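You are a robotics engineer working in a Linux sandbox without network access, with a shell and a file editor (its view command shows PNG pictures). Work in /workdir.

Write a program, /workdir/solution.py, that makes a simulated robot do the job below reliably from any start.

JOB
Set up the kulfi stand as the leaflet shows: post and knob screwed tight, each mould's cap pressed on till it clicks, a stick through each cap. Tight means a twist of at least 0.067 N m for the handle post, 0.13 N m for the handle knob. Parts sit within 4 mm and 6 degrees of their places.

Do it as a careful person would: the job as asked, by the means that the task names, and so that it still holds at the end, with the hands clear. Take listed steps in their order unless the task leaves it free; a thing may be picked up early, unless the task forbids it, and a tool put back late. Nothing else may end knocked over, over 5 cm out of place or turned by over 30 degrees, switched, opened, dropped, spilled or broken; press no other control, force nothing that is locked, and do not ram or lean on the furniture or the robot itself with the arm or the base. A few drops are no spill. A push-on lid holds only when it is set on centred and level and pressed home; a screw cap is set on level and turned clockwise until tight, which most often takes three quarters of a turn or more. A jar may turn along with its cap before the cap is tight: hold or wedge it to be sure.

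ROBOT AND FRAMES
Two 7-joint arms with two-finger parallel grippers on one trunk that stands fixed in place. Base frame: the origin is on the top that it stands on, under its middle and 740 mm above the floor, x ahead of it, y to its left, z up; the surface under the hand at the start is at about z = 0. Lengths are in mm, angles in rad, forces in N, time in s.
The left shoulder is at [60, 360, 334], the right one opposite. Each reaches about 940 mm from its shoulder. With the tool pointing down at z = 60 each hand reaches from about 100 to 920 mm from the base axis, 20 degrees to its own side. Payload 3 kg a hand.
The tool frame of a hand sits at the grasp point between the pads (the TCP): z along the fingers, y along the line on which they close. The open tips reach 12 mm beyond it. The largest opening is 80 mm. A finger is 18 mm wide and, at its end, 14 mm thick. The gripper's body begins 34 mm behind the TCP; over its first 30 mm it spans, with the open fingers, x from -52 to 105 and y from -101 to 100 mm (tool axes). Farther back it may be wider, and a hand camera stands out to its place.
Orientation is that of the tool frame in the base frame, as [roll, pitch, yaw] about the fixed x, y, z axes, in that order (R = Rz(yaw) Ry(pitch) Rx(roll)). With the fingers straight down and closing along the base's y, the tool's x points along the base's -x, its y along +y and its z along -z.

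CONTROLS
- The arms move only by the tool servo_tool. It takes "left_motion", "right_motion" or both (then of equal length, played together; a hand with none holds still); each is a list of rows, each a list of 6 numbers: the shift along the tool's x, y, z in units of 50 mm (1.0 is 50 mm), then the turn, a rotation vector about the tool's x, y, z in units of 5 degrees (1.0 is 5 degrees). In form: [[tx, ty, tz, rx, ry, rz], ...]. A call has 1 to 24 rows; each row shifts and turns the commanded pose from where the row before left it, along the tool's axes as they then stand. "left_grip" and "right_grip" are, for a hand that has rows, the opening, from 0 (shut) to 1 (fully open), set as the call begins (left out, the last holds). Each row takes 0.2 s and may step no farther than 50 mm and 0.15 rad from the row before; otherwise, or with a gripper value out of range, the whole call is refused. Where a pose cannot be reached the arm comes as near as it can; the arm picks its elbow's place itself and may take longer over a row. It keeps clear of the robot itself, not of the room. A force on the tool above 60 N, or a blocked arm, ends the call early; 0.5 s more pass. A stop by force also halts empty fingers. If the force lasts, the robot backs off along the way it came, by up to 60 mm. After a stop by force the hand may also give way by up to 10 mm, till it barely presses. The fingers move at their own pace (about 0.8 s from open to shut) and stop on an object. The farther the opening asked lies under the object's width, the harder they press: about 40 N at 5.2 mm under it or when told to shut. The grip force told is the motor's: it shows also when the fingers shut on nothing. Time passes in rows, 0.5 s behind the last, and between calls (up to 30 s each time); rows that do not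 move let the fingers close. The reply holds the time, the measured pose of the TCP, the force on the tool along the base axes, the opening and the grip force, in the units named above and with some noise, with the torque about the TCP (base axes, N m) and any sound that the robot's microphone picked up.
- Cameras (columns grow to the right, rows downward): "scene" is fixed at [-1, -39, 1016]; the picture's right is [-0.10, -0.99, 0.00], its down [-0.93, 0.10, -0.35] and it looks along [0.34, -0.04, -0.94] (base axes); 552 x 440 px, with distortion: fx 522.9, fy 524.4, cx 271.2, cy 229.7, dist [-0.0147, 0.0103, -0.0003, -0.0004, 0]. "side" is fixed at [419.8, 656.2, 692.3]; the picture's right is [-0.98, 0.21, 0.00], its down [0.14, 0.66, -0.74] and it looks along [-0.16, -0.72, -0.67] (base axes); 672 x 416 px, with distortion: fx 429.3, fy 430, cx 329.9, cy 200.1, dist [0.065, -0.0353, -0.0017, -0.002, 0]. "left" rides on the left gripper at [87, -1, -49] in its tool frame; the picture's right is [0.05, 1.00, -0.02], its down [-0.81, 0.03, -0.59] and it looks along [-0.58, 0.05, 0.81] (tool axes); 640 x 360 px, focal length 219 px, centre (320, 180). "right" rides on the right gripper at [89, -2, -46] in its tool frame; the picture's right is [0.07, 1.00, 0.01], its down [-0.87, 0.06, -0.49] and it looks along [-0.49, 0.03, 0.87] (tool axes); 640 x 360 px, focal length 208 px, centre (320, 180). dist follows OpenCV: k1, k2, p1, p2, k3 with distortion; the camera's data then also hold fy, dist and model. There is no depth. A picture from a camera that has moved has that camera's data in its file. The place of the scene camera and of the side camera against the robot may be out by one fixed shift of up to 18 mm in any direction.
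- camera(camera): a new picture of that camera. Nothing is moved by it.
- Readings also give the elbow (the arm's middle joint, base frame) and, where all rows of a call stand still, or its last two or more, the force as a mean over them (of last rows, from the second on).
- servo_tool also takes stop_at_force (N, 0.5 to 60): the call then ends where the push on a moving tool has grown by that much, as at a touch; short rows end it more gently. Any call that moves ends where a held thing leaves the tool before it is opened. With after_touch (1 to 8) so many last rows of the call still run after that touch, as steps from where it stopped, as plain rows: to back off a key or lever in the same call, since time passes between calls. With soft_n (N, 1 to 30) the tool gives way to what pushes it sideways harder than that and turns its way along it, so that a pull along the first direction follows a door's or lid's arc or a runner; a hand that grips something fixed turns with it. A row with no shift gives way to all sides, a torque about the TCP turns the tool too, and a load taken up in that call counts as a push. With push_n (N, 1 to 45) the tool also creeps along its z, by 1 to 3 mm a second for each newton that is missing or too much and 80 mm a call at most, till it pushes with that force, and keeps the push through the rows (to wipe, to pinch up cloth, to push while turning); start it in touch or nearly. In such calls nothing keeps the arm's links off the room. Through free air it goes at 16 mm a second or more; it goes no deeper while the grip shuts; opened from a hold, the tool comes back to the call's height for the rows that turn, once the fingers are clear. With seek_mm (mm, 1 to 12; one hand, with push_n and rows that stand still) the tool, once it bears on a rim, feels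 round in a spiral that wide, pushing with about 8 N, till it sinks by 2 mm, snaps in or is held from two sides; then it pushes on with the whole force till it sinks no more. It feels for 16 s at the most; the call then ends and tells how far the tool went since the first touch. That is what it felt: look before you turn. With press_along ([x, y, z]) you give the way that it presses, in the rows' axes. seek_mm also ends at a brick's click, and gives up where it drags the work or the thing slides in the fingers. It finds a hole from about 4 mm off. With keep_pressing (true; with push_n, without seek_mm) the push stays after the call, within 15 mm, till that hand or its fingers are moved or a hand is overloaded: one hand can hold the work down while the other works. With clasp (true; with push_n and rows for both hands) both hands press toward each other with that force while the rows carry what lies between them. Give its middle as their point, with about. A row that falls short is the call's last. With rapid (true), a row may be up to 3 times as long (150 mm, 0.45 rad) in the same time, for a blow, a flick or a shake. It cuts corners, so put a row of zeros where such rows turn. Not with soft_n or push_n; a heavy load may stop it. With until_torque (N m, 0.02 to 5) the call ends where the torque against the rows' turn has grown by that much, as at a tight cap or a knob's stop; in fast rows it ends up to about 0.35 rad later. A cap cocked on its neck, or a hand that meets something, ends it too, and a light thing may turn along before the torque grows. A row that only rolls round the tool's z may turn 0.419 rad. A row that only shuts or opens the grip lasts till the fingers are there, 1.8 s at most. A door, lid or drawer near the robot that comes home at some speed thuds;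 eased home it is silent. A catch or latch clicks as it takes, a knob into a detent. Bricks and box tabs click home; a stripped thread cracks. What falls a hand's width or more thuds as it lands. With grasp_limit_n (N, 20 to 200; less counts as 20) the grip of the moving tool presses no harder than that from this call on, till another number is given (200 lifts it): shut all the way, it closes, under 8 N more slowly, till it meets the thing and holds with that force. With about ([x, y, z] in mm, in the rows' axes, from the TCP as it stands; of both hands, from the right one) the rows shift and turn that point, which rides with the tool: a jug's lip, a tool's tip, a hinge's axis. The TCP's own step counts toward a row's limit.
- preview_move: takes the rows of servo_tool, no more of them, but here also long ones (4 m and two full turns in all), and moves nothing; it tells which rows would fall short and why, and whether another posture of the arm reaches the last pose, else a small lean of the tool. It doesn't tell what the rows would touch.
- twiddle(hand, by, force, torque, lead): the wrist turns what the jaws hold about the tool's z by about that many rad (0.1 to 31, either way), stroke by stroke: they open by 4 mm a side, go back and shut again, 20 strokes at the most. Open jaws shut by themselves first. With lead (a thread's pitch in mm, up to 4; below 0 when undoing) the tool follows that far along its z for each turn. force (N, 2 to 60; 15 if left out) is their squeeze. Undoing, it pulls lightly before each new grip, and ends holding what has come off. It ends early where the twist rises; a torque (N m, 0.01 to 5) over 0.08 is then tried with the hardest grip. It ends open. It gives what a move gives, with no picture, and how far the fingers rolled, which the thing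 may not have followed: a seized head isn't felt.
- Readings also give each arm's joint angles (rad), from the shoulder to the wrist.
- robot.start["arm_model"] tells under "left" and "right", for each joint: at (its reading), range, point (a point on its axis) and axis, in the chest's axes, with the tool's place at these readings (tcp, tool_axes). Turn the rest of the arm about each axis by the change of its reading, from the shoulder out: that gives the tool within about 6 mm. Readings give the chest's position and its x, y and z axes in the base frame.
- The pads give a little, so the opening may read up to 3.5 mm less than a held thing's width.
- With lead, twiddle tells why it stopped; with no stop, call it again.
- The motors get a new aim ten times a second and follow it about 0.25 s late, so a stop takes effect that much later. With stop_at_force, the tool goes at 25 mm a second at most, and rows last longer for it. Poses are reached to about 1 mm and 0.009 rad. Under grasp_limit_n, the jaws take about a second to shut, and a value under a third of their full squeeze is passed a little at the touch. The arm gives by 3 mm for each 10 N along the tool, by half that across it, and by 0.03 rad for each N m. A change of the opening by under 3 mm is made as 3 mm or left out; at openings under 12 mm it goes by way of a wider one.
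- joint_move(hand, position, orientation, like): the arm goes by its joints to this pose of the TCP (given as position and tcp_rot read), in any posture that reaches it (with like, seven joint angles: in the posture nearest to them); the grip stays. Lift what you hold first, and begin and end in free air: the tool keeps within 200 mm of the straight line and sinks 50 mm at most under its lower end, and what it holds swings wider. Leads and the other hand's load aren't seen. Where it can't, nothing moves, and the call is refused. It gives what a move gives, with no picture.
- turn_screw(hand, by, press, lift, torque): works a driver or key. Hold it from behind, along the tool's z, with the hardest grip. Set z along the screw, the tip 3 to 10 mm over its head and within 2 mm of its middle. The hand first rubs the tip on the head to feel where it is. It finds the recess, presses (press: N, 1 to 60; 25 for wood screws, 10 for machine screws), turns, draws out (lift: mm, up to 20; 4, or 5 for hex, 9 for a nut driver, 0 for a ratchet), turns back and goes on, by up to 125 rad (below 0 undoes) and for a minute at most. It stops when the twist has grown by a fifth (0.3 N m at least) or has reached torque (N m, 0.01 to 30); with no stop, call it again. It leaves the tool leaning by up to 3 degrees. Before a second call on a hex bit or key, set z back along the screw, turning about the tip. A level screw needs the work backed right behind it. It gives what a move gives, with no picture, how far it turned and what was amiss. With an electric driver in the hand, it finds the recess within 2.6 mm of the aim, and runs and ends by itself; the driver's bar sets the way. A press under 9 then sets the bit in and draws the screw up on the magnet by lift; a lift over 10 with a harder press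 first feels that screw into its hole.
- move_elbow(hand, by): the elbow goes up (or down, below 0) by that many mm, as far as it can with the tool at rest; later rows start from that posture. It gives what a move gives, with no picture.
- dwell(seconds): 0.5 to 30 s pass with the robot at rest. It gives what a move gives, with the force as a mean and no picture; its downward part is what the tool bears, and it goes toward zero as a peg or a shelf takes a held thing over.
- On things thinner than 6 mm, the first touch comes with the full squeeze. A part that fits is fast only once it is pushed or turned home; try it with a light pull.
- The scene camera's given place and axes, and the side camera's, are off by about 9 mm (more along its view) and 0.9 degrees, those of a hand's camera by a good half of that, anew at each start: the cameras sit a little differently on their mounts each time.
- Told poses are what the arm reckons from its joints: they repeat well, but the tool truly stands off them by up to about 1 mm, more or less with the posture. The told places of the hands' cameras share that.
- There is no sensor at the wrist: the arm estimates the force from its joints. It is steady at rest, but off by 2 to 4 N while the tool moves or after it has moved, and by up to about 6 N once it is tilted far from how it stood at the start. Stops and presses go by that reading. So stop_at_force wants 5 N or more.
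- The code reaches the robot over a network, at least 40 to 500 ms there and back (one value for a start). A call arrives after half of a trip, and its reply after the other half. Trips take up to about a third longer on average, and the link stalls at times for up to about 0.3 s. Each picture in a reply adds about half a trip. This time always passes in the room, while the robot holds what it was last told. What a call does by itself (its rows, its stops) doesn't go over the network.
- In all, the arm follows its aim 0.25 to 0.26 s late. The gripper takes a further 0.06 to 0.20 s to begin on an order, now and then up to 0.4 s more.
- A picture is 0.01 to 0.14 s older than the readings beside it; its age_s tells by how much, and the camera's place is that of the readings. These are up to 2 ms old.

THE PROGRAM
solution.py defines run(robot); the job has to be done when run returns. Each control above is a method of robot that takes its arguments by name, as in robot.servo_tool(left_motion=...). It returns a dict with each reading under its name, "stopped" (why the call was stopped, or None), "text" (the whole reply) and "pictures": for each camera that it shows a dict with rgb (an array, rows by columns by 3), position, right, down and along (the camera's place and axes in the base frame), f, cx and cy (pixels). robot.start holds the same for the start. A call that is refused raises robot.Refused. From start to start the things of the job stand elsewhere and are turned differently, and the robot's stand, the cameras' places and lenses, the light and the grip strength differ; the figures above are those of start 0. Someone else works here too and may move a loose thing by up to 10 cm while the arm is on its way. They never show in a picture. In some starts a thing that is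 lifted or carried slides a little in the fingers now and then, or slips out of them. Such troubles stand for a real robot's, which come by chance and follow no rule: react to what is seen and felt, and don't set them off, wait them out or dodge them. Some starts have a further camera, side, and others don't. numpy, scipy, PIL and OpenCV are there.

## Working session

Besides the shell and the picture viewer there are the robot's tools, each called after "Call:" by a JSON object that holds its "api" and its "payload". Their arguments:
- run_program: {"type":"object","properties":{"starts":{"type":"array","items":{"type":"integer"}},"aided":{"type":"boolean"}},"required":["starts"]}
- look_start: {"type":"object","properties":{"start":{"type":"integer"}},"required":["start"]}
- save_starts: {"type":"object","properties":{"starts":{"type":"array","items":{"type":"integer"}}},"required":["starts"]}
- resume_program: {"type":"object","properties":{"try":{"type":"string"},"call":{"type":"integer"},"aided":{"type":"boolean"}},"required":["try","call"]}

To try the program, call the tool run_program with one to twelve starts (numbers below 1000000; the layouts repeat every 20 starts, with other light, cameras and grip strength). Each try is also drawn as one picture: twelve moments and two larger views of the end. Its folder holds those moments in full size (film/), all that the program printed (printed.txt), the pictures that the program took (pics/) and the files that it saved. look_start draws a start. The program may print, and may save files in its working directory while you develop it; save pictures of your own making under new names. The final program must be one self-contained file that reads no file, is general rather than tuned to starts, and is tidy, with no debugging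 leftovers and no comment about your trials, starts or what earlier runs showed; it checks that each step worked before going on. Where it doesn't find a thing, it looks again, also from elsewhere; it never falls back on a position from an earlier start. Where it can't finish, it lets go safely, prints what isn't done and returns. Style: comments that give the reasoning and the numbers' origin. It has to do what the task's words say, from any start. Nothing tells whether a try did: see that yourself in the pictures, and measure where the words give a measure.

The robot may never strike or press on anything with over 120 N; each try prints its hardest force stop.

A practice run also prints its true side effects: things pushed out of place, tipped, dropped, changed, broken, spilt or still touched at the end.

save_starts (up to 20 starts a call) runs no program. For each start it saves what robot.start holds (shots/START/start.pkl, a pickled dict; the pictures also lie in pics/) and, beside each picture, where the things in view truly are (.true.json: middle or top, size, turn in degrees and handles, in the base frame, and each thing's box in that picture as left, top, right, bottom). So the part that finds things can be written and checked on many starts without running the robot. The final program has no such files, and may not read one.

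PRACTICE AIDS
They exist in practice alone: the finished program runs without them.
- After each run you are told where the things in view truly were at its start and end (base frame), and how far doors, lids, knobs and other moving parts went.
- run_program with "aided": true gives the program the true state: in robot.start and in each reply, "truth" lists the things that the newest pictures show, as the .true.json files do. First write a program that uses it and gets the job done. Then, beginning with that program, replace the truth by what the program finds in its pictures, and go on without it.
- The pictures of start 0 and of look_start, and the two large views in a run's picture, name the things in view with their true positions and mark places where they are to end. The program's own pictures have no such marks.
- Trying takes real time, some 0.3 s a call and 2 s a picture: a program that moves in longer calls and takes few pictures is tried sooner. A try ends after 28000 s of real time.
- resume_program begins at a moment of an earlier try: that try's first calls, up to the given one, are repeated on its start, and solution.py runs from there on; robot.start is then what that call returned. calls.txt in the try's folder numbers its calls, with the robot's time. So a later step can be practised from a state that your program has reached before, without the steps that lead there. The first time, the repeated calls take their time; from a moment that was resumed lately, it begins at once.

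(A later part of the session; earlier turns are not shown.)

```bash
cd /workdir/dev; sed -n 1,480p p3_job.py
```

```text
# ---- the job -------------------------------------------------------------------------------

# Heights at the kit's middle size. `grip`: of the TCP over the part's foot; `side_grips`: the same
# for a fallen part. `entry` and `home`: of its foot over the counter, where it can first touch the
# stand and where it belongs. `lean` is the one preferred; it takes the hand's body away from the knob.
Handling = namedtuple("Handling", "count grip side_grips entry home lean")
HANDLING = {POST: Handling(1, 66, (66, 45), 67, 56, 0.0), KNOB: Handling(1, 21, (17,), 142, 132, 0.0),
            MOULD: Handling(6, 82, (78,), 56, 8.5, 0.45), CAP: Handling(6, 13, (4,), 93.5, 85, 0.45),
            STICK: Handling(6, 120, (118, 100, 82, 48, 30, 12), 103, 12.3, 0.3)}
Grasp = namedtuple("Grasp", "cost placings posture pose")  # with no posture, the arm is upright
TIGHT = {POST: 0.067, KNOB: 0.13}   # N m, from the task
LOOSE_FIT = {POST: 5.5, KNOB: 3.0}  # how far they slip over their studs before the thread takes
SLIDE = 22                          # the most that a stick can slide in the fingers and still be held
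BOARD = 8                           # thickness of the boards that most parts stand on
LEANS = (-0.55, -0.45, -0.3, -0.15, 0.0, 0.1, 0.2, 0.3, 0.45, 0.6, 0.7, 0.8, 0.9, 1.0, 1.15)
YAWS = np.radians(np.arange(0, 360, 2.5))
UTMOST = -1.1, 1.6                  # leans at which a fallen part can be held upright
EYE, SIGHT = np.array([88, 0, -47]), 0.45  # a hand's camera, and the angle from the tool's z of its picture's upper middle
ROLLS = np.linspace(-2.7, 2.7, 15)  # of the forearm, for parts in tight places
# Views (turn from the arm's bearing, lean, distance) so unlike that they show how a camera sits.
CALIBRATION_VIEWS = ((0, 0.6, 210), (1.3, 0.25, 210), (0, 0, 220), (-1.3, 0.35, 210), (-2.5, 0.25, 210), (-1, 0.45, 290))


class Job:
    def __init__(self, robot):
        self.robot, self.room = robot, Room()
        self.arms = self.left, self.right = Arm(robot, "left", self.room), Arm(robot, "right", self.room)
        self.left.other, self.right.other = self.right, self.left
        self.working, self.scale = self.left, np.ones(1)
        self.stand = Part(STAND, np.zeros(3), self.scale)
        self.loose = []    # parts seen on the counter
        self.fitted = {}   # parts on the stand, by (kind, seat)
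        self.plans = {}    # placings already worked out
        self.failures = [] # (arm, rolled, place) of attempts to take a part that have failed
        self.searched = {} # how many parts of a kind were missing after the last full search
        self.bumps = []    # columns where the fingers met something that the pictures didn't show
        self.tried = []    # poses chosen for the part at hand; another attempt keeps away from them
        self.mishap = None # where a part was last lost
        self.placed = None # (arm, seat) of a part that has been set down but not checked yet
        self.undone = [f"{kind.name} {number + 1}" if handling.count > 1 else kind.name
                       for kind, handling in HANDLING.items() for number in range(handling.count)]

    @property
    def counter(self):
        return self.stand.position[2]

    def level(self, height):
        return self.counter + self.scale[0] * height

    def free_seats(self, kind):
        return [seat for seat in range(HANDLING[kind].count) if (kind, seat) not in self.fitted]

    def travel_height(self, arm):
        """Hand and load pass 15 over the knob, which at 157 is the highest thing of the kit."""
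        hanging = np.linalg.norm(arm.held.place[:3]) + SLIDE / 2 if arm.held else 0
        leans = [arm.pose[4]] + ([np.clip(upright_lean(arm.held), *UTMOST)] if arm.held else [])
        return self.level(157) + max(hanging, 18, *(droop(lean)[1] for lean in leans)) + 15

    def obstacles(self, but=None):
        parts = [part for part in (self.stand, *self.loose, *self.fitted.values()) if part is not but]
        # An arm's base is a pillar on a wider foot that reaches back; a cloth lies in the corner.
        fixed = [[arm.base[0] - back, arm.base[1], *size] for arm in self.arms for back, *size in ((0, 76, 400), (45, 95, 160))]
        fixed += MAST + [[*self.room.place(330, -460)[:2], 100, 60]]
        return [column for part in parts for column in part.columns()] + fixed + self.bumps

    # ---- looking ---------------------------------------------------------------------------

    def use(self, arm, point):
        """Makes way for this arm to work at the point, once the stand is found and with it the walls."""
        if self.stand.likeness:
            self.working = arm.other
            self.park(arm.other, point)
        self.working = arm

    def park(self, arm, point):
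        """Takes the whole arm 460 from the stand and the point; nearer, the robot keeps the other hand off them."""
        def distance(poses):
            return sum(np.min([span(arm.base + share * (poses[..., :3] - arm.base) - place) + 150 * (1 - share)
                               for share in (0.33, 0.66, 1)], 0).clip(max=460) for place in (self.stand.position, point))
        poses = np.array([[*(arm.base + reach * unit(yaw))[:2], 300, yaw, 0.2] for reach in range(240, 600, 50)
                          for yaw in arm.side * np.arange(-0.6, 1.3, 0.2)])
        poses = poses[arm.upright(poses)[1] > 0]
        if distance(arm.pose) < distance(poses).max() - 25:
            self.reach_any(arm, poses[np.argsort(0.02 * span(poses - arm.pose) - distance(poses))])

    def reach_any(self, arm, poses):
        """Goes to the first of the poses that it can; if none will do from here, from the open."""
        for again in (False, True) if len(poses) else ():
            if again:
                arm.cornered = True
                self.get_clear(arm)
            for pose, in spaced([(pose,) for pose in poses], 45):
                try:
                    return arm.travel(pose, self.travel_height(arm), None if arm.held else 80)
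                except NoWay:
                    continue
        raise NoWay(f"the {arm.name} arm has no way there")

    def view(self, arm):
        """A picture in which the load, if there is one, is measured and then blanked out."""
        view, part = arm.view(), arm.held
        if part:
            if part.kind in (MOULD, CAP) and not part.fallen:
                # Between the pads it can slide along x and z and swing about y.
                fit([view], [part], [(part.place, [2, 0.5, 2, 0.005, 0.03, 0.005])], (10, 4, 2))
            view.hide(part.rims(2))
        return view

    def look(self, arm, point, eye, earlier=(), turns=(-1.6, -0.8, 0, 0.8, 1.6), leans=(0, 0.3, 0.55)):
        """A picture with the point in its upper middle, clear of the fingers, from as near the
        wanted `eye` as the arm can go and not from where `earlier` ones were taken; or None."""
        self.use(arm, point)
        eyes = grid(eye, 240, 30)
        poses = np.concatenate([np.c_[eyes, arm.bearing(eyes) + arm.side * turn, np.full(len(eyes), lean)]
                                for turn in turns for lean in leans])
        axes = tool_axes(poses)
        poses[:, :3] -= axes @ EYE
        poses[:, 2] = np.maximum(poses[:, 2], self.travel_height(arm))
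        eyes = poses[:, :3] + axes @ EYE
        x, y, z = np.einsum("ni,nij->jn", point - eyes, axes)
        down, aside = np.arctan2(-x, z) - SIGHT, y / np.hypot(x, z)
        costs = span(eyes - eye) + 500 * down ** 2 + 100 * aside ** 2
        costs += 15 * np.abs(poses[:, 3] - arm.bearing(poses)) + 10 * np.abs(poses[:, 3] - arm.pose[3])
        for view in earlier:
            costs += 3 * np.maximum(80 - span(eyes - view.eye), 0)
        order = np.argsort(costs)
        poses = poses[order[(np.abs(down[order]) < 0.35) & (np.abs(aside[order]) < 0.7)]]
        try:
            self.reach_any(arm, poses[arm.upright(poses)[1] > 3])
        except NoWay:
            return None
        return self.view(arm)

    def look_round(self, arm, point, eyes=((-80, 75), (-80, -75), (45, 0))):
        """The eyes lie ahead and left of the point. Sticks stand in a row from left to right,
        and would hide each other from an eye in line with it."""
        views = []
        for ahead, left in eyes:
            view = self.look(arm, point, point * [1, 1, 0] + self.room.axes @ [ahead, left, 290], views)
            views += [view] if view else []
        return views

    def find_stand(self):
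        """A wide search ahead of the robot, and a second picture from above what it has found. The
        left hand does it: the right arm starts near the side wall, whose place isn't known yet."""
        start = self.robot.start["pictures"]
        yaw = counter_heading([View(start[name], np.zeros(6)) for name in ("scene", "left", "right")])
        self.room.anchor(np.array([260.0, 0, 0]), yaw)
        for left in (0, 200, -200):
            seen = Part(STAND, [290, left, -5], self.scale)
            for reach, step, turns, sizes in ((240, 4, 8, 5), (45, 3, 12, 6)):
                view = self.look(self.left, seen.position + 50 * UP, seen.position + 280 * UP) or self.left.view()
                seen = find_empty_stand(view, grid(seen.position, reach, step), np.arange(turns) * np.pi / 3 / turns,
                                        np.linspace(0.9, 1.1, sizes), 0.85 * step)
            if seen.likeness > STAND.least and self.room.gap(seen.position) > 0:
                self.stand.place[:], self.scale[:], self.stand.likeness = seen.place, seen.scale, seen.likeness
                return self.room.anchor(seen.position * [1, 1, 0], yaw)
        raise Trouble("the stand was not found")

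    def calibrate(self, arm):
        """A hand's camera sits some 5 mm and half a degree off its told place. Things that stand
        still must stay put whichever way the hand is turned, and that gives the correction."""
        stand, mount_spread = self.stand, [6, 6, 6, 0.01, 0.01, 0.01]
        arm.mount[:] = 0
        hub, views, matches = stand.at(50 * UP), [], []
        for turn, lean, distance in CALIBRATION_VIEWS:
            back = -tool_axes(np.array([0, 0, 0, arm.bearing(hub) + arm.side * turn, lean - SIGHT]))[:, 2]
            view = self.look(arm, hub, hub + distance * back, turns=[turn], leans=[lean])
            seen = view and find_empty_stand(view, grid(stand.position, 32, 2), stand.place[5] + np.linspace(-0.06, 0.06, 4),
                                             self.scale + np.linspace(-0.06, 0.06, 7), 2)
            if seen and seen.likeness > 0.7 * STAND.least:
                fit([view], [seen], [(seen.place, [3, 3, 10, 0, 0, 0.03])], (3, 2))
                views.append(view)
                matches.append(match(view, seen, 2)._replace(part=stand))
        if len(views) < 4:
            raise Trouble("the stand shows in too few pictures")
        free = [(arm.mount, mount_spread), (stand.place, [20, 20, 10, 0, 0, 0.1]), (self.scale, 0.05)]
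        adjust(matches, [(array, array.copy(), spread) for array, spread in free], 2)
        if max(np.median(np.abs(misfit(found))) for found in matches) > 2:
            raise Trouble("the pictures of the stand don't agree")
        # Highlights wander on the stand; the plain edges of moulds and caps make it exact.
        side = self.room.place(0, arm.side * 240) + self.counter * UP
        more = views + self.look_round(arm, side, ((-90, 95), (-90, -95), (80, 0)))
        self.note(more, side, 480, (MOULD, CAP))
        marks, self.loose = self.loose, []
        fit(more, marks if len(marks) > 3 else marks + [stand], [(arm.mount, mount_spread)]
            + [(part.place, [5, 5, 5, 0.05 * (part.kind is CAP), 0.05 * (part.kind is CAP), 0]) for part in marks], (3, 2, 2))
        fit(views, [stand], free[1:], (4, 2, 2))

    def get_bearings(self):
        self.find_stand()
        self.calibrate(self.right)
        self.calibrate(self.left)

    def wanted(self, kind):
        """How many parts of this kind should still be on the counter."""
        return len(self.free_seats(kind)) - sum(arm.held.kind is kind for arm in self.arms if arm.held)

    def ground(self, middle, reach, step, heights):
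        """Places where a part may stand. The leaflet shows printed parts, and the robot has round
        things of its own, so these are left out."""
        feet = grid([*middle[:2], self.counter], reach, step, heights)
        taken = [self.stand.columns()[0]] + [[*arm.base[:2], 85, 400] for arm in self.arms]
        return feet[(self.room.gap(feet) > 0) & (gap_to_columns(feet, taken) > 0)]

    def note(self, views, middle, reach, kinds=tuple(HANDLING)):
        """Renews what is known of the loose parts round this place."""
        for kind in kinds:
            # A stick only stands in a socket on its board.
            feet = self.ground(middle, reach, 2.5, (BOARD,) if kind is STICK else (0, BOARD))
            self.renew(kind, spot(views, kind, self.scale, feet) if self.wanted(kind) else [], views)

    def renew(self, kind, parts, views):
        """A poorer sighting doesn't replace a better one, and only a good look shows that a part is gone."""
        for old in (part for part in self.loose if part.kind is kind):
            same = [new for new in parts if span(new.middle - old.middle) < 12 + 0.3 * kind.height * (old.fallen and new.fallen)]
            if same and same[0].likeness > (0.85 if same[0].fallen == old.fallen else 1) * old.likeness:
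                continue
            if in_sight(views, old) < 1.9 or still_there(views, old):
                parts = [part for part in parts if part not in same] + [old]
        parts.sort(key=lambda part: -part.likeness)
        self.loose = [part for part in self.loose if part.kind is not kind] + parts[:self.wanted(kind)]

    def note_fallen(self, kind, views, middle, reach):
        """Looks for a part that has fallen: on the counter, the boards, the stand's base, rings or moulds."""
        on_stand = grid(self.stand.position, 90, 3.5, self.scale[0] * np.array([7, 54, 90, 97]))
        ground = np.r_[self.ground(middle, reach, 2.5, (0, BOARD)), on_stand[span(on_stand - middle) < reach]]
        parts = [spot_fallen(views, kind, self.scale, ground)] + (spot(views, kind, self.scale, ground) if kind in (KNOB, CAP) else [])
        known = [part for part in (*self.loose, *self.fitted.values()) if part.kind is kind and not part.fallen and kind is not KNOB]
        parts = [part for part in parts if part.likeness > part.look.least
                 and all(np.linalg.norm(part.middle - other.middle) > 15 for other in known)]
        best = sorted(parts, key=lambda part: -part.likeness)[:1]
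        self.renew(kind, best[:], views)
        return best

    def survey(self, arm, middle):
        views = self.look_round(arm, middle)
        if len(views) < 2:
            views += self.look_round(arm.other, middle)
        if len(views) < 2:
            raise Trouble("neither hand can look there")
        self.note(views, middle, 230)
        return views

    def search(self, kind):
        """Looks over the counter, patch by patch, till all parts of this kind are plainly seen. A part
        that the last search left missing waits till no other is to be had."""
        def missing():
            return self.wanted(kind) - sum(part.kind is kind and part.likeness > part.look.least + 0.1 for part in self.loose)

        def survey(middle):
            return self.survey(self.left if (middle - self.room.origin) @ self.room.axes[:, 1] > 0 else self.right, middle)

        side = -1 if kind in (CAP, STICK) else 1
        patches = [self.room.place(ahead, side * left) + UP * kind.height / 2 for left in (250, 420, 60, -250, -420)
                   for ahead in ((-40, -190, 110) if kind in TIGHT else (110, -40, -190))]
        if self.mishap is not None:
            patches = sorted([self.mishap, *patches], key=lambda patch: span(patch - self.mishap))
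        to_be_had = any(part.kind is kind and len(self.failed_at(part)) < 4 for part in self.loose)
        for middle in patches:
            if missing() <= to_be_had * self.searched.get(kind, 0):
                return
            try:
                views = survey(middle)
                if missing() and (self.mishap is not None or kind in self.searched):
                    for part in self.note_fallen(kind, views, middle, 200):
                        self.note_fallen(kind, survey(part.middle), part.middle, 60)
            except Trouble:
                self.recover()
        self.searched[kind] = missing()

    def marks(self):
        """What shows of the stand and of the parts on it."""
        tops = [self.fitted.get((CAP, seat)) or self.fitted.get((MOULD, seat)) for seat in range(6)]
        tops = [part for part in tops if part]
        return tops if len(tops) > 2 else tops + [self.stand]

    def track_stand(self, views):
        """Finds the stand anew, and tells how far its seats have moved."""
        stand, before, place = self.stand, self.stand.at(SEATS), self.stand.place.copy()
        shown = [mark for mark in self.marks() if in_sight(views, mark) > 0.6]
        for marks, reach, step, turns in ((shown if len(shown) > 1 else self.marks(), 4, 2, range(-30, 30, 2)),
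                                          (self.marks(), 130, 3.5, range(-44, 45, 4))):
            if views and align(views, stand, marks, grid(place[:3], reach, step), place[5] + np.radians(turns)) > 1:
                fit(views, self.marks(), [(stand.place, [3, 3, 0, 0, 0, 0.05])], (4, 2, 2))
                return span(stand.at(SEATS) - before).max()
        stand.place[:] = place
        raise Trouble("the stand is not to be seen")

    def inspect(self, arm, eyes=((-10, 55), (-10, -55))):
        views = self.look_round(arm, self.stand.at(70 * UP), eyes)
        self.track_stand(views)
        return views

    # ---- planning --------------------------------------------------------------------------

    def seat_foot(self, kind, seat):
        """Where the part's foot belongs, in the stand's axes: on the axis of what it goes onto."""
        under = self.fitted.get(({CAP: MOULD, STICK: CAP}.get(kind), seat))
        middle = under.place if under else self.scale * SEATS[seat] * (kind is MOULD)
        return np.array([*middle[:2], self.scale[0] * HANDLING[kind].home])

    def stances(self, arm, point, lean, opening, columns, lift, sweep=0.0, yaws=YAWS[::3]):
        """Poses at the point, of all these yaws that the arm and the things around allow, and their costs."""
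        turns = np.sort((wrap(yaws - arm.bearing(point)) + [[-2 * np.pi], [0], [2 * np.pi]]).ravel())
        turns = turns[np.abs(turns) < 3.7]
        poses = np.array([[*point, arm.bearing(point) + turn, lean] for turn in turns])
        joints, slack = arm.upright(poses)
        # A hand that leans far brings wrist and forearm down among the parts.
        middles, radii = arm.balls(joints)
        low = [column for column in columns if column[3] < self.level(158) and column[2] < 95]
        good = (slack > 0) & ((gap_to_columns(middles[:, :-4], low) - radii[:-4]).min(1) > 0)
        for moved in (shifted(poses, up=lift / 2), shifted(poses, up=lift), shifted(poses, turn=-sweep)):
            if good.any() and (moved != poses).any():
                good[good] = arm.upright(moved[good])[1] > 0
        poses, turns, joints = poses[good], turns[good], joints[good]
        gaps = clearance(poses, opening, columns)
        costs = self.risk(poses, gaps) + 0.5 * np.abs(turns - sweep / 2) + 3 * joints[:, 4] ** 2
        return poses[gaps > 0], costs[gaps > 0]

    def rolled_stances(self, arm, point, lean, opening, columns, yaws):
        """The same with the forearm rolled, which is only worth it where all else is awkward; and their joint angles."""
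        poses = np.array([[*point, yaw, lean] for yaw in yaws])
        gaps = clearance(poses, opening, columns)
        poses, gaps = (np.repeat(values[gaps > 0], len(ROLLS), 0) for values in (poses, gaps))
        if not len(poses):
            return poses, gaps, []
        joints, slack = arm.rolled(poses, np.resize(ROLLS, len(poses)))
        poses, good = arm.on_lap(poses, joints), slack > 0
        return poses[good], (self.risk(poses, gaps) + 30 - np.minimum(slack, 20) / 2)[good], joints[good]

    def risk(self, poses, gaps):
        """Room for the hand counts, up to 9 mm of it, and so does being like a pose that has failed."""
        alike = [np.abs((poses - pose) / [20, 20, 40, 0.4, 0.12]).max(1) < 1 for pose in self.tried]
        return 0.5 * np.maximum(9 - gaps, 0) ** 2 + 8 * sum(alike)

    def can_reach(self, arm, pose, lift, opening, columns):
        hover = arm.hover(pose, lift)
        for route in arm.ways_to(hover, self.travel_height(arm)):
            way = np.r_[route, line(hover, pose, 12)]
            if not keeps_clear(way, opening, columns):
                break
            if arm.may_follow(way):
                return True
            if arm.may_follow(route):
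                break
        return False

    def placings(self, arm, kind, lean):
        """(cost, seat, pose) for setting such a part on the stand, the cheapest first."""
        key = arm, kind, lean, len(self.loose), len(self.fitted), len(self.tried), self.stand.place.tobytes()
        if key in self.plans:
            return self.plans[key]
        options, width = [], self.scale[0] * kind.width
        for seat in self.free_seats(kind):
            foot = self.stand.position + self.stand.axes @ self.seat_foot(kind, seat)
            poses, costs = self.stances(arm, foot + self.grip_height(kind, lean) * UP, lean, release_opening(width),
                                        self.obstacles(), self.level(165) - foot[2], 0.9 * (kind in TIGHT))
            options += [(cost, seat, pose) for cost, pose in zip(costs, poses)]
        self.plans[key] = cheapest_first(options)
        return self.plans[key]

    def choose_seat(self, arm, kind, options):
        """Of the seats that are fairly easy to serve, the one nearest the arm's base comes first:
        it leaves the fewest stances, and its neighbours would take some of those away."""
        def urgency(option):
            return option[0] + 0.08 * span(option[2][:3] - arm.base)
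        for _, seat, pose in spaced(sorted(options, key=urgency)):
            if self.can_reach(arm, pose, 30, release_opening(self.scale[0] * kind.width), self.obstacles()):
                return seat, pose
        return None

    def highest_grip(self, kind, lean):
        """The fingertips have to reach 7 down the part's wall."""
        return self.scale[0] * kind.high - 7 + 12 * np.cos(lean) + 9 * abs(np.sin(lean))

    def grip_height(self, kind, lean):
        """At least so high that the fingertips stay 2 over the part's foot, and the rest of the hand 4."""
        return max(self.scale[0] * HANDLING[kind].grip, *(droop(lean) + [2, 4]))

    def holds_on(self, part, rolled):
        """The places to grip the part, as (TCP, lean, yaws, lean that then holds it upright, cost)."""
        kind, axis = part.kind, part.axes[:, 2]
        for lean in LEANS:
            if part.fallen:
                # The jaws close across its axis, so the wrist leans along it, one way or the other.
                for grip, way in product(HANDLING[kind].side_grips, (1, -1)):
                    point = part.at(grip * UP)
                    point[2] = max(point[2], part.rims()[:, 2].min() + droop(lean)[0], self.counter + droop(lean)[0] + 1)
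                    from_top = kind.height - grip
                    upright = wrap(lean - way * np.arccos(axis[2]))
                    if kind is STICK and grip < from_top:
                        from_top, upright = grip, wrap(upright + np.pi)
                    if point[2] - droop(lean)[1] > self.counter + BOARD + 3:
                        yield point, lean, heading(way * axis[None]), upright, 0.15 * from_top + 25 * abs(upright - 0.3)
            elif self.grip_height(kind, lean) < self.highest_grip(kind, lean):
                # Low parts lie between tall ones, so their yaws are tried finely.
                yaws = YAWS[::2 if rolled else 1 if kind in (KNOB, CAP) else 3]
                yield part.position + self.grip_height(kind, lean) * axis, lean, yaws, lean, 6 * abs(lean - HANDLING[kind].lean)

    def grasps(self, arm, part, columns, rolled, views=()):
        """Unlike ways to take the part, the cheapest first."""
        options, opening = [], part.width + 12
        for point, lean, yaws, upright, extra in self.holds_on(part, rolled):
            if rolled:
                poses, costs, postures = self.rolled_stances(arm, point, lean, opening, columns, yaws)
            else:
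                # Tall parts have to come straight up out of their sockets.
                poses, costs = self.stances(arm, point, lean, opening, columns, 0 if is_low(part) else 28, yaws=yaws)
                postures = [None] * len(poses)
            if len(poses):
                placings = None if needs_righting(part) else self.placings(arm, part.kind, round(upright, 2))
                costs += extra + 80 * np.abs(tool_axes(poses)[:, :, 1] @ part.axes[:, 2])
                if placings is not None:
                    costs += 0.7 * placings[0][0] if placings else 45
                if is_low(part) and views:
                    costs += 25 * darkness_beside(views, part, poses)
                options += [Grasp(cost, placings, posture, pose) for cost, posture, pose in zip(costs, postures, poses)]
        return spaced(cheapest_first(options))

    def failed_at(self, part):
        return [(arm, rolled) for arm, rolled, place in self.failures if span(place - part.middle) < 8]

    def choose_part(self, kind):
        """The arm, whether it rolls its forearm, and the part. The most awkward part goes first, while
        there are seats to choose from; one that has failed goes last."""
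        choices = []
        for part in (part for part in self.loose if part.kind is kind):
            failed = self.failed_at(part)
            near = min(self.arms, key=lambda arm: span(part.position - arm.base) + 150 * (arm is not self.working))
            ways, columns = [], self.obstacles(but=part)
            # The far arm and rolled postures are only worked out where all before them cost over `worth`.
            for arm, rolled, extra, worth in ((near, False, 0, 0), (near.other, False, 8, 20),
                                              (near, True, 0, 28), (near.other, True, 0, 28)):
                if all(way[0] > worth for way in ways):
                    ways += [(grasp.cost + extra + 12 * failed.count((arm, rolled)), arm, rolled)
                             for grasp in self.grasps(arm, part, columns, rolled)[:1]]
            if ways:
                cost, arm, rolled = cheapest_first(ways)[0]
                choices.append((100 * (len(failed) // 2) + 5 * (arm is not self.working) - cost, arm, rolled, part))
        if not choices:
            raise Trouble(f"no {kind.name} was found that a hand can get at")
        return cheapest_first(choices)[0][1:]

    def way_in(self, arm, grasp, part, columns):
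        """For a rolled posture: the pose in the open to start from, the joint angles to swing through,
        and the poses from there to just over the part. () for an upright one; None if there is no way."""
        opening, lift = part.width + 12, hover_height(part, grasp.pose)
        if grasp.posture is None:
            return () if self.can_reach(arm, grasp.pose, lift, opening, columns) else None
        hover = arm.hover(grasp.pose, lift)
        postures = arm.follow(grasp.posture, line(grasp.pose, hover, 10))
        if postures is None or not keeps_clear([hover, grasp.pose], opening, columns):
            return None
        poses, joints = arm.retreat(postures[-1], hover, arm.free_space(postures[-1], self.obstacles(), opening))
        # With each attempt that fails, a tighter swing is worth asking for.
        if arm.crowding(joints[None])[0] > 10 * len(self.failed_at(part)) or \
                any("no clear posture" in arm.objection(pose[None]) for pose in (grasp.pose, *poses[:10:3])):
            return None
        found = arm.way_out(joints, arm.free_space(joints, self.obstacles(), opening), self.travel_height(arm))
        if found and self.can_reach(arm, found[1], 0, opening, columns):
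            return found[1], found[0][::-1], poses[::-1]
        return None

    def sockets(self, views, middle, reach):
        """Columns for the boards' empty holders."""
        feet = grid([*middle[:2], self.level(BOARD)], reach, 2.5)
        return [socket.columns()[0] for kind in SOCKETS for socket in spot(views, kind, self.scale, feet)]

    def choose_grasp(self, arm, rolled, part, views):
        """The best pose to take the part that also suits a free seat, and the way in; or None."""
        columns, unfit = self.obstacles(but=part), set()
        if is_low(part):
            # A dark knob looks like a socket itself.
            columns += [socket for socket in self.sockets(views, part.middle, 140 + 60 * part.fallen)
                        if span(socket[:3] - part.middle) > part.width / 2 + 3]
        for grasp in self.grasps(arm, part, columns, rolled, views):
            if id(grasp.placings) not in unfit and (way := self.way_in(arm, grasp, part, columns)) is not None:
```

```bash
cd /workdir/dev; sed -n 481,970p p3_job.py
```

```text
                if needs_righting(part) or self.choose_seat(arm, part.kind, grasp.placings):
                    return grasp.pose, way
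                unfit.add(id(grasp.placings))
        if not unfit:
            self.failures += self.failures[-1:] * 2
            raise Trouble(f"the {arm.name} hand can't get at a {part.kind.name} that way")
        return None

    # ---- handling --------------------------------------------------------------------------

    def nearest(self, kind, point):
        parts = [part for part in self.loose if part.kind is kind and span(part.middle - point) < 60]
        if not parts:
            raise Trouble(f"a {kind.name} is no longer where it was")
        return min(parts, key=lambda part: span(part.middle - point))

    def take(self, kind):
        """Picks up a part of this kind, once the tall things that stand round it are known."""
        self.search(STICK if kind in (CAP, STICK) else MOULD)
        self.search(kind)
        arm, rolled, part = self.choose_part(kind)
        self.failures.append((arm, rolled, part.middle))
        views = self.survey(arm, part.middle)
        if part.fallen or self.mishap is not None and kind is KNOB:
            self.note_fallen(kind, views, part.middle, 60)
        part = self.nearest(kind, part.middle)
        self.use(arm, part.position)
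        pose, way = self.choose_grasp(arm, rolled, part, views) or self.turn_stand(arm, kind)
        self.tried.append(pose)
        expected, hover = part.middle, arm.hover(pose, hover_height(part, pose))
        arm.travel(way[0] if way else hover, self.travel_height(arm), part.width + 12)
        if way:
            if not (arm.swing(way[1]) and arm.may_follow(np.r_[way[2], line(hover, pose, 10)], np.pi)):
                raise NoWay(f"the {arm.name} arm can't roll its forearm there")
            arm.play(way[2])

        # A last look from just above it: someone may have moved it while the hand was on its way.
        # If a new survey has found it in the same place again, it only shows badly from here.
        view = arm.view()
        if still_there([view], part):
            refine(views + [view], part)
        elif len(self.failed_at(part)) < 2:
            raise Trouble(f"a {kind.name} is no longer where it was")
        pose, hover = shifted([pose, hover], part.middle - expected)
        arm.settle(hover)
        self.seize(arm, part, pose)
        arm.move(hover if is_low(part) else shifted(arm.pose, up=28), 12)
        return arm

    def seize(self, arm, part, pose):
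        """Comes down to the pose and grips the part."""
        kind = part.kind
        # A finger may land on the board beside a part; 2.5 of its wall are still enough for a grip.
        short = min(BOARD, part.position[2] + self.highest_grip(kind, pose[4]) + 4.5 - pose[2])
        way = np.r_[line(arm.aim, pose, 6), [pose]]
        if part.fallen:
            short = min(BOARD, part.width / 2)
        if part.fallen and kind is STICK:
            # It is so thin that the fingertips have to go down till they touch what it lies on.
            way = line(arm.aim, shifted(pose, up=-7), 2)
        if arm.feel(way) and arm.pose[2] > pose[2] + short:
            self.bumps += [[*(arm.position + side * arm.axes[:, 1] * (arm.opening / 2 + 7))[:2], 7, arm.pose[2] - 8]
                           for side in (-1, 1)]
            raise Trouble(f"the hand met something beside a {kind.name}")
        arm.grip(0)
        if not holds(arm, part.width):
            raise Trouble(f"the grip missed a {kind.name}")
        self.loose.remove(part)
        if kind is STICK and (arm.position - part.middle) @ part.axes[:, 2] < 0:
            part = part.reversed()
        arm.held, arm.source, self.bumps = part.held_by(arm), arm.pose, []
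        # The flat pads centre the part between them and square it to their faces.
        arm.held.place[1] = 0
        arm.held.rest_axes = tool_axes(np.array([0, 0, 0, 0, upright_lean(arm.held)])).T

    def get_clear(self, arm):
        arm.break_out(self.obstacles(), self.travel_height(arm))
        arm.rise(self.travel_height(arm))

    def bring(self, arm, again):
        """Carries the load to just over a free seat; returns the seat and the pose that seats it."""
        part, kind = arm.held, arm.held.kind
        self.get_clear(arm)
        self.use(arm, self.stand.position)
        # A hand that leans far sees too little of the stand as it comes down, so it looks first.
        look_first = again or not -0.25 < upright_lean(part) < 0.75
        if look_first:
            self.inspect(arm)
        seat, pose = self.choose_seat(arm, kind, self.placings(arm, kind, upright_lean(part))) or self.turn_stand(arm, kind)
        self.tried.append(pose)

        def seated():
            home = np.array([0, 0, 0, pose[3], upright_lean(part)])
            foot = self.stand.position + self.stand.axes @ self.seat_foot(kind, seat)
            return shifted(home, foot - tool_axes(home) @ part.place[:3])

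        def check():
            view, known = self.view(arm), self.stand.place.copy()
            if not look_first and self.track_stand([view]) > (7 if self.stand in self.marks() else 3):
                raise Trouble("the stand has been moved")
            if self.stand in self.marks():
                # One slanting picture of the bare, shiny stand is worth less than two from above.
                self.stand.place[:] = known

        high = shifted(seated(), up=self.level(163) - self.level(HANDLING[kind].home))
        arm.travel(high, self.travel_height(arm))
        arm.straighten()
        check()
        over = self.scale[0] * (HANDLING[kind].entry - HANDLING[kind].home)
        over += (SLIDE - 4) * (kind is STICK)
        arm.move(shifted(seated(), up=over + 14), 25, rest=1)
        check()
        arm.settle(shifted(seated(), up=over + 8))
        return seat, seated()

    def lower(self, arm, home, beyond):
        """Goes down till something bears, the last 6 mm slowly; tells how far over `home` that was."""
        slow = shifted(home, up=6)
        way = line(slow, shifted(home, up=-beyond), 2)
        if not arm.feel(np.r_[line(arm.aim, slow, 5), way] if arm.aim[2] > slow[2] else way):
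            raise Trouble("the hand met nothing where the stand should be")
        return arm.pose[2] - home[2]

    def let_go(self, arm):
        """Opens only a little, for the neighbours stand close, and draws straight up."""
        arm.grip(release_opening(arm.opening))
        arm.held = None
        arm.move(shifted(arm.pose, up=45), 15)

    def put_back(self, arm):
        """Sets the load, if there is one, back where it came from."""
        if arm.held:
            self.use(arm, arm.source[:3])
            arm.travel(arm.hover(arm.source, 30 + SLIDE), self.travel_height(arm))
            arm.settle(shifted(arm.source, up=28))
            arm.feel(line(arm.aim, shifted(arm.source, up=-3), 5))
            self.loose.append(arm.held.held_by(None))
            self.let_go(arm)

    def set_upright(self, arm):
        """Stands a fallen part on a bare place, from where it can be taken like any other."""
        part, views = arm.held, []
        self.get_clear(arm)
        middle = self.room.place(-20, 190 * arm.side)
        views = self.look_round(arm, middle)
        columns = self.obstacles() + self.sockets(views, middle, 300)
        feet = self.ground(middle, 230, 15, (0,))
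        feet = feet[is_bare(views, feet) & (gap_to_columns(feet, columns) > 40)]
        feet = feet[np.argsort(-gap_to_columns(feet, columns))]
        # A low part rights itself from a slant. A tall one would topple; it is rather laid down as it was.
        upright = upright_lean(part)
        leans = [np.clip(upright, -0.55, most) for most in (UTMOST[1], 1.3, 1.0)] if part.kind in (KNOB, CAP) else \
            [upright] * int(UTMOST[0] < upright < UTMOST[1]) + [arm.source[4]]
        for lean in leans[::-1] if part.kind is KNOB else leans:
            depth = -((part.rims() - arm.position) @ arm.axes @ tool_axes(np.array([0, 0, 0, 0, lean]))[2]).min()
            height = max(depth, *(droop(lean) + [0, 3]))
            options = [option for foot in feet[::len(feet) // 20 + 1] for option in zip(
                *self.stances(arm, foot + height * UP, lean, part.width + 20, columns, 45)[::-1])]
            for _, pose in spaced(cheapest_first(options)):
                if self.can_reach(arm, pose, 45, part.width + 20, columns):
                    self.tried.append(pose)
                    arm.travel(shifted(pose, up=45), self.travel_height(arm))
                    arm.feel(line(arm.aim, shifted(pose, up=-6), 3))
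                    self.mishap = pose[:3] * [1, 1, 0]
                    arm.grip(part.width + 20)
                    return self.let_go(arm)
        raise Trouble(f"there is no bare place for a {part.kind.name}")

    def start_thread(self, arm, home):
        """Slips post or knob over its stud and gives it a first turn, so that it stays there."""
        kind = arm.held.kind
        stud_top = self.scale[0] * (HANDLING[kind].entry - HANDLING[kind].home)
        slipped = shifted(home, up=stud_top - self.scale[0] * LOOSE_FIT[kind])
        enough, heights = 0.6 * LOOSE_FIT[kind], []
        sideways = tool_axes(home)[:, 1]
        for shift in [0, 5 * sideways, 0, *(2 * unit(np.arange(6) * np.pi / 3))]:
            if heights:
                arm.move(shifted(arm.pose, up=10))
                arm.settle(shifted(slipped, shift, up=arm.pose[2] - slipped[2]))
            heights.append(self.lower(arm, shifted(slipped, shift), 16))
            # If it has slid in the fingers, a touch beside the hole tells where the stud's top is.
            if heights[-1] < (LOOSE_FIT[kind] if len(heights) < 3 else heights[1]) - enough:
                arm.move(shifted(arm.pose, up=-2, turn=-0.9), turn=0.08, pressing=True)
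                arm.move(shifted(arm.aim, up=2))
                return self.let_go(arm)
        raise Trouble(f"the {kind.name} did not find its stud")

    def press_home(self, arm):
        """Pushes on till the cap clicks, which may take 42 N. Each mm of the arm's give adds about
        3 N; it also gives to the side, which the aim makes up for."""
        touch, rest = arm.pose, arm.push
        while arm.push - rest < 46 and touch[2] - arm.aim[2] < 24:
            step = 4 if arm.push - rest < 30 else 2
            arm.move(shifted(arm.aim, (touch - arm.pose)[:3] * [1, 1, 0], up=-step), 2, rest=2, pressing=True)
            if "snap" in arm.heard:
                break
        arm.move(shifted(touch, up=min(arm.pose[2] - touch[2], 0)), 4)

    def press_cap(self, arm, home):
        arm.heard = ""
        if self.lower(arm, home, 14) > 7:
            raise Trouble("a cap met the mould's rim")
        self.press_home(arm)
        self.let_go(arm)
        # For a cap too stiff for the pads' friction, the shut fingertips push on its boss.
        boss = shifted(home, up=self.level(HANDLING[CAP].home + CAP.height) + self.grip_height(CAP, home[4]) - 2 - home[2])
        for _ in range(2):
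            if "snap" not in arm.heard:
                arm.settle(shifted(boss, up=20))
                arm.grip(0)
                self.lower(arm, boss, 10)
                self.press_home(arm)
                arm.move(shifted(boss, up=30), 8)
        if "snap" not in arm.heard:
            print("A cap was pressed with over 42 N, but no click was heard.")

    def insert_stick(self, arm, home):
        """Its round end finds the hole from 2 off. Where it misses, it is tried round about, first
        along the way that it can swing between the pads."""
        for ahead, aside in ((0, 0), (3, 0), (-3, 0), (0, 3), (0, -3), (6, 0), (-6, 0), (9, 0), (-9, 0)):
            pose = shifted(home, ahead * unit(home[3]) + aside * tool_axes(home)[:, 1])
            if ahead or aside:
                arm.move(shifted(arm.pose, up=12))
                arm.settle(shifted(pose, up=arm.pose[2] - pose[2]))
            # A stick that was gripped far from its top end sinks the rest of the way by itself.
            if -9 < self.lower(arm, pose, 16) < 2 * SLIDE:
                return self.let_go(arm)
        raise Trouble("a stick did not go in")

    def place(self, kind):
        """Takes a part of this kind, unless a hand still holds one, and sets it on the stand."""
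        holder = next((arm for arm in self.arms if arm.held), None)
        arm = holder or self.take(kind)
        if needs_righting(arm.held):
            self.set_upright(arm)
            raise Trouble(f"a {kind.name} had fallen over")
        seat, home = self.bring(arm, bool(holder))
        self.placed = arm, seat
        if kind in TIGHT:
            self.start_thread(arm, home)
        elif kind is CAP:
            self.press_cap(arm, home)
        elif kind is STICK:
            self.insert_stick(arm, home)
        elif -9 < self.lower(arm, home, 16) < 6:
            self.let_go(arm)
        else:
            raise Trouble("a mould did not go in")

    def confirm(self, kind, arm, seat):
        """Sees that the part sits where it belongs; if it doesn't show, from other sides as well."""
        foot = self.seat_foot(kind, seat)
        for eyes in (((-10, 55), (-10, -55)), ((70, 40), (-80, 0), (50, -60))):
            part = self.fitted[kind, seat] = Part(STICK_END if kind is STICK else kind, foot, self.scale, self.stand)
            views = self.inspect(arm, eyes)
            if kind in TIGHT:
                return self.tighten(kind)
            refine(views, part, 2)
            if part.likeness > 0.7 * part.kind.least and np.linalg.norm(part.place[:3] - foot) < 6:
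                return True
        return False

    def add(self, kind):
        """Puts one more part of this kind on the stand; a new attempt goes on where the last one ended."""
        if not self.placed or self.placed[0].held:
            self.place(kind)
        seat, confirmed = self.placed[1], self.confirm(kind, *self.placed)
        self.placed = None
        if not confirmed:
            del self.fitted[kind, seat]
            self.mishap = self.stand.position
            raise Trouble(f"a {kind.name} is not in its place")
        self.tried, self.mishap = [], self.mishap if self.free_seats(kind) else None
        self.undone.pop(0)

    # ---- screwing --------------------------------------------------------------------------

    def over_handle(self, kind):
        """Brings a free hand, open and upright, round post or knob. Returns the arm, the pose from
        which it can turn farthest clockwise, and how far that is."""
        for arm in sorted((arm for arm in self.arms if not arm.held), key=lambda arm: arm is not self.working):
            point = self.stand.at(UP * (HANDLING[kind].home + HANDLING[kind].grip + 2))
            yaws = self.stances(arm, point, 0.0, 50, self.obstacles(self.fitted[kind, 0]), 60)[0][:, 3]
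            yaws = max(np.split(yaws, np.flatnonzero(np.diff(yaws) > 0.2) + 1), key=len)[1:-1]
            if len(yaws) < 12:
                continue
            if arm is not self.working:
                self.inspect(arm)
            pose = np.array([*self.stand.position[:2], point[2], yaws[-1], 0])
            arm.travel(shifted(pose, up=50), self.travel_height(arm), self.scale[0] * kind.width + 16)
            arm.settle(shifted(pose, up=45))
            if arm.feel(np.r_[line(arm.aim, pose, 6), [pose]]):
                raise Trouble(f"the fingers met the {kind.name}")
            for stroke in np.arange(min(yaws[-1] - yaws[0], 4.7), 0.6, -0.6):
                if not arm.objection(line(pose, shifted(pose, up=-8, turn=-stroke), turn=0.2)):
                    arm.settle(pose, pressing=False)
                    arm.aim, arm.aim_axes = pose, tool_axes(pose)
                    return arm, pose, stroke
            arm.move(shifted(pose, up=50))
        raise NoWay(f"no hand can turn the {kind.name}")

    def tighten(self, kind):
        """Screws the part down in strokes; False if it isn't on its stud. Left alone the stand spins
        along at under 0.1 N m, so the hand also presses it on the counter: 6 mm of the arm's give
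        are 15 N, which hold about 0.4 N m. That it slips beyond this spares the thread."""
        arm, pose, stroke = self.over_handle(kind)
        width, depth, turned = self.scale[0] * kind.width, 6, 0.0

        def turn(by, pace, **stop):
            """One stroke. The twist read after letting go is the reading's own offset."""
            arm.grip(0, pressing=True)
            if not holds(arm, width):
                raise Trouble(f"the grip missed the {kind.name}")
            arm.move(shifted(pose, up=-depth), 4, pressing=True)
            stopped = arm.move(shifted(pose, up=-depth, turn=-by), turn=pace, pressing=True, **stop)
            twist, yaw = arm.twist, arm.aim[3]
            arm.move(shifted(arm.aim, up=pose[2] - arm.aim[2]), 8, pressing=True)
            arm.grip(width + 12, pressing=True)
            twist -= arm.twist
            arm.move(np.array([*pose[:3], yaw, 0]), pressing=True)
            arm.move(pose, turn=0.38, pressing=True)
            return stopped, twist, pose[3] - yaw

        def is_tight():
            """Short, slow strokes. One twist is read to about 0.07 N m, so each has to exceed what is
            asked, and together they have to do so by four times that."""
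            excess = 0.0
            while excess < 0.3:
                over = turn(0.3, 0.03)[1] - TIGHT[kind]
                if over < 0.02:
                    return False
                excess += over
            return True

        arm.grip(0, pressing=True)
        if arm.opening < width / 2:
            return False
        # Either thread takes about seven turns at the most.
        while turned < 12 * 2 * np.pi:
            stopped, twist, by = turn(stroke, 0.2, until_torque=0.3)
            turned += max(by, 2)
            if stopped or twist > 0.15:
                if is_tight():
                    arm.move(shifted(pose, up=50))
                    self.inspect(arm)
                    return True
                depth = min(depth + 1.5, 12)
            if abs(arm.joints[2]) > 0.8:
                # The elbow has crept sideways with the strokes.
                arm.move(shifted(pose, up=50))
                self.get_clear(arm)
                arm, pose, stroke = self.over_handle(kind)
        raise Trouble(f"the {kind.name} does not get tight")

    def turn_stand(self, server, kind):
        """Turns the stand by its knob till a free seat is on that arm's outer side, where every
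        lean suits it, and ends the attempt. Clockwise keeps the knob tight."""
        if kind not in TIGHT:
            seats = heading(self.stand.at(SEATS[self.free_seats(kind)]) - self.stand.position)
            angle = np.min((seats - server.bearing(self.stand.position) - 1.2 * server.side - 0.5) % (2 * np.pi)) + 0.5
            try:
                arm, pose, stroke = self.over_handle(KNOB)
            except NoWay:
                self.put_back(server)
                arm, pose, stroke = self.over_handle(KNOB)
            turned = shifted(pose, turn=-min(stroke, angle))
            arm.grip(0, pressing=True)
            arm.move(turned, turn=0.1, rest=1, pressing=True)
            self.stand.place[5] += turned[3] - pose[3]
            self.let_go(arm)
            self.inspect(arm)
        raise Trouble("no free seat was within reach")

    # ---- the whole -------------------------------------------------------------------------

    def recover(self):
        """Gets the working hand up into free air, with its load if it still has it."""
        arm = self.working
        arm.relax()
        if arm.held and not holds(arm, arm.held.width):
            arm.held, self.mishap = None, arm.position * [1, 1, 0]
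        if not arm.held and arm.squeeze > 5:
            arm.grip(release_opening(arm.opening))
        self.get_clear(arm)

    def persist(self, step, *arguments, attempts=10):
        """Tries the step till it works; False if it doesn't."""
        for attempt in range(attempts):
            try:
                if attempt:
                    self.recover()
                step(*arguments)
                return True
            except (Trouble, self.robot.Refused) as trouble:
                print(f"Setback: {trouble}")
                self.working.cornered |= isinstance(trouble, NoWay)
        return False

    def assemble(self):
        """The leaflet's steps in its order."""
        return self.persist(self.get_bearings, attempts=4) and \
            all(self.persist(self.add, kind) for kind, handling in HANDLING.items() for _ in range(handling.count))

    def withdraw(self):
        """Takes the hands away, empty."""
        for arm in self.arms:
            self.put_back(arm)
        self.park(self.working, self.stand.position)


def release_opening(width):
    """Under 12 mm the gripper opens by way of a wider opening."""
    return max(width + 6, 14)


def is_low(part):
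    return part.fallen or part.kind in (KNOB, CAP)


def needs_righting(part):
    """A stick can't stand by itself; it goes straight into its cap."""
    return part.fallen and part.kind is not STICK


def hover_height(part, pose):
    """How far over the grasping pose the fingertips are 10 clear of the part."""
    return np.max(part.columns(), 0)[3] - pose[2] + 22


def holds(arm, width):
    """The pads give, so the opening reads up to 3.5 under a thing's width."""
    return max(width - 5, 1.5) < arm.opening < width + 3


def still_there(views, part):
    return likeness(views, part, grid(part.position, 2, 1)).max() > 0.7 * part.look.least


def upright_lean(held):
    """The lean at which the hand holds this load upright."""
    axis = held.holder.axes.T @ held.axes[:, 2]
    return np.arctan2(axis[0], -axis[2])


def spaced(options, apart=20, most=24):
    """The first options (..., pose) that aren't nearly the same as one before them."""
    kept = []
    for option in options:
        if all(np.abs((option[-1] - other[-1]) / [apart, apart, apart, 0.2, 0.05]).max() > 1 for other in kept):
            kept.append(option)
            if len(kept) == most:
                break
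    return kept


def colours_at(views, points):
    """Mean colours of points on the ground; masked where no picture shows them."""
    return np.ma.masked_invalid([view.colour(view.pixels(points)) for view in views]).mean(0)


def is_bare(views, feet):
    """Whether all within 45 of each place is of one colour, as far as the wood's grain allows."""
    colours = colours_at(views, feet[:, None] + grid(0, 45, 7.5))
    return (colours.min(1) / colours.max(1)).min(1).filled(0) * (colours.count((1, 2)) == colours[0].size) > 0.65


def darkness_beside(views, part, poses):
    """How much darker than the rest of its surroundings it is where the fingers would come down.
    What is in their way down there is dark: the edge of a board or base plate, an empty socket."""
    def ground(yaws):
        patch = np.array([[x, y * (part.width / 2 + out)] for x in (-12, 0, 12) for y in (-1, 1) for out in (7, 15, 22)])
        middle = np.array([*poses[0, :2], part.rims()[:, 2].min()])
        colours = colours_at(views, middle + patch[:, :1] * unit(yaws)[:, None] + patch[:, 1:] * unit(yaws + np.pi / 2)[:, None])
        return colours.filled(colours.mean())
    pale = np.percentile(ground(np.arange(12) * np.pi / 12), 75, axis=(0, 1))
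    return np.clip(2.5 * (0.85 - (ground(poses[:, 3]) / pale).min(-1)), 0, 1).mean(1)


def run(robot):
    job = Job(robot)
    if not job.assemble():
        print("Not done:", ", ".join(job.undone))
        job.persist(job.recover, attempts=2)
    job.persist(job.withdraw, attempts=3)
```

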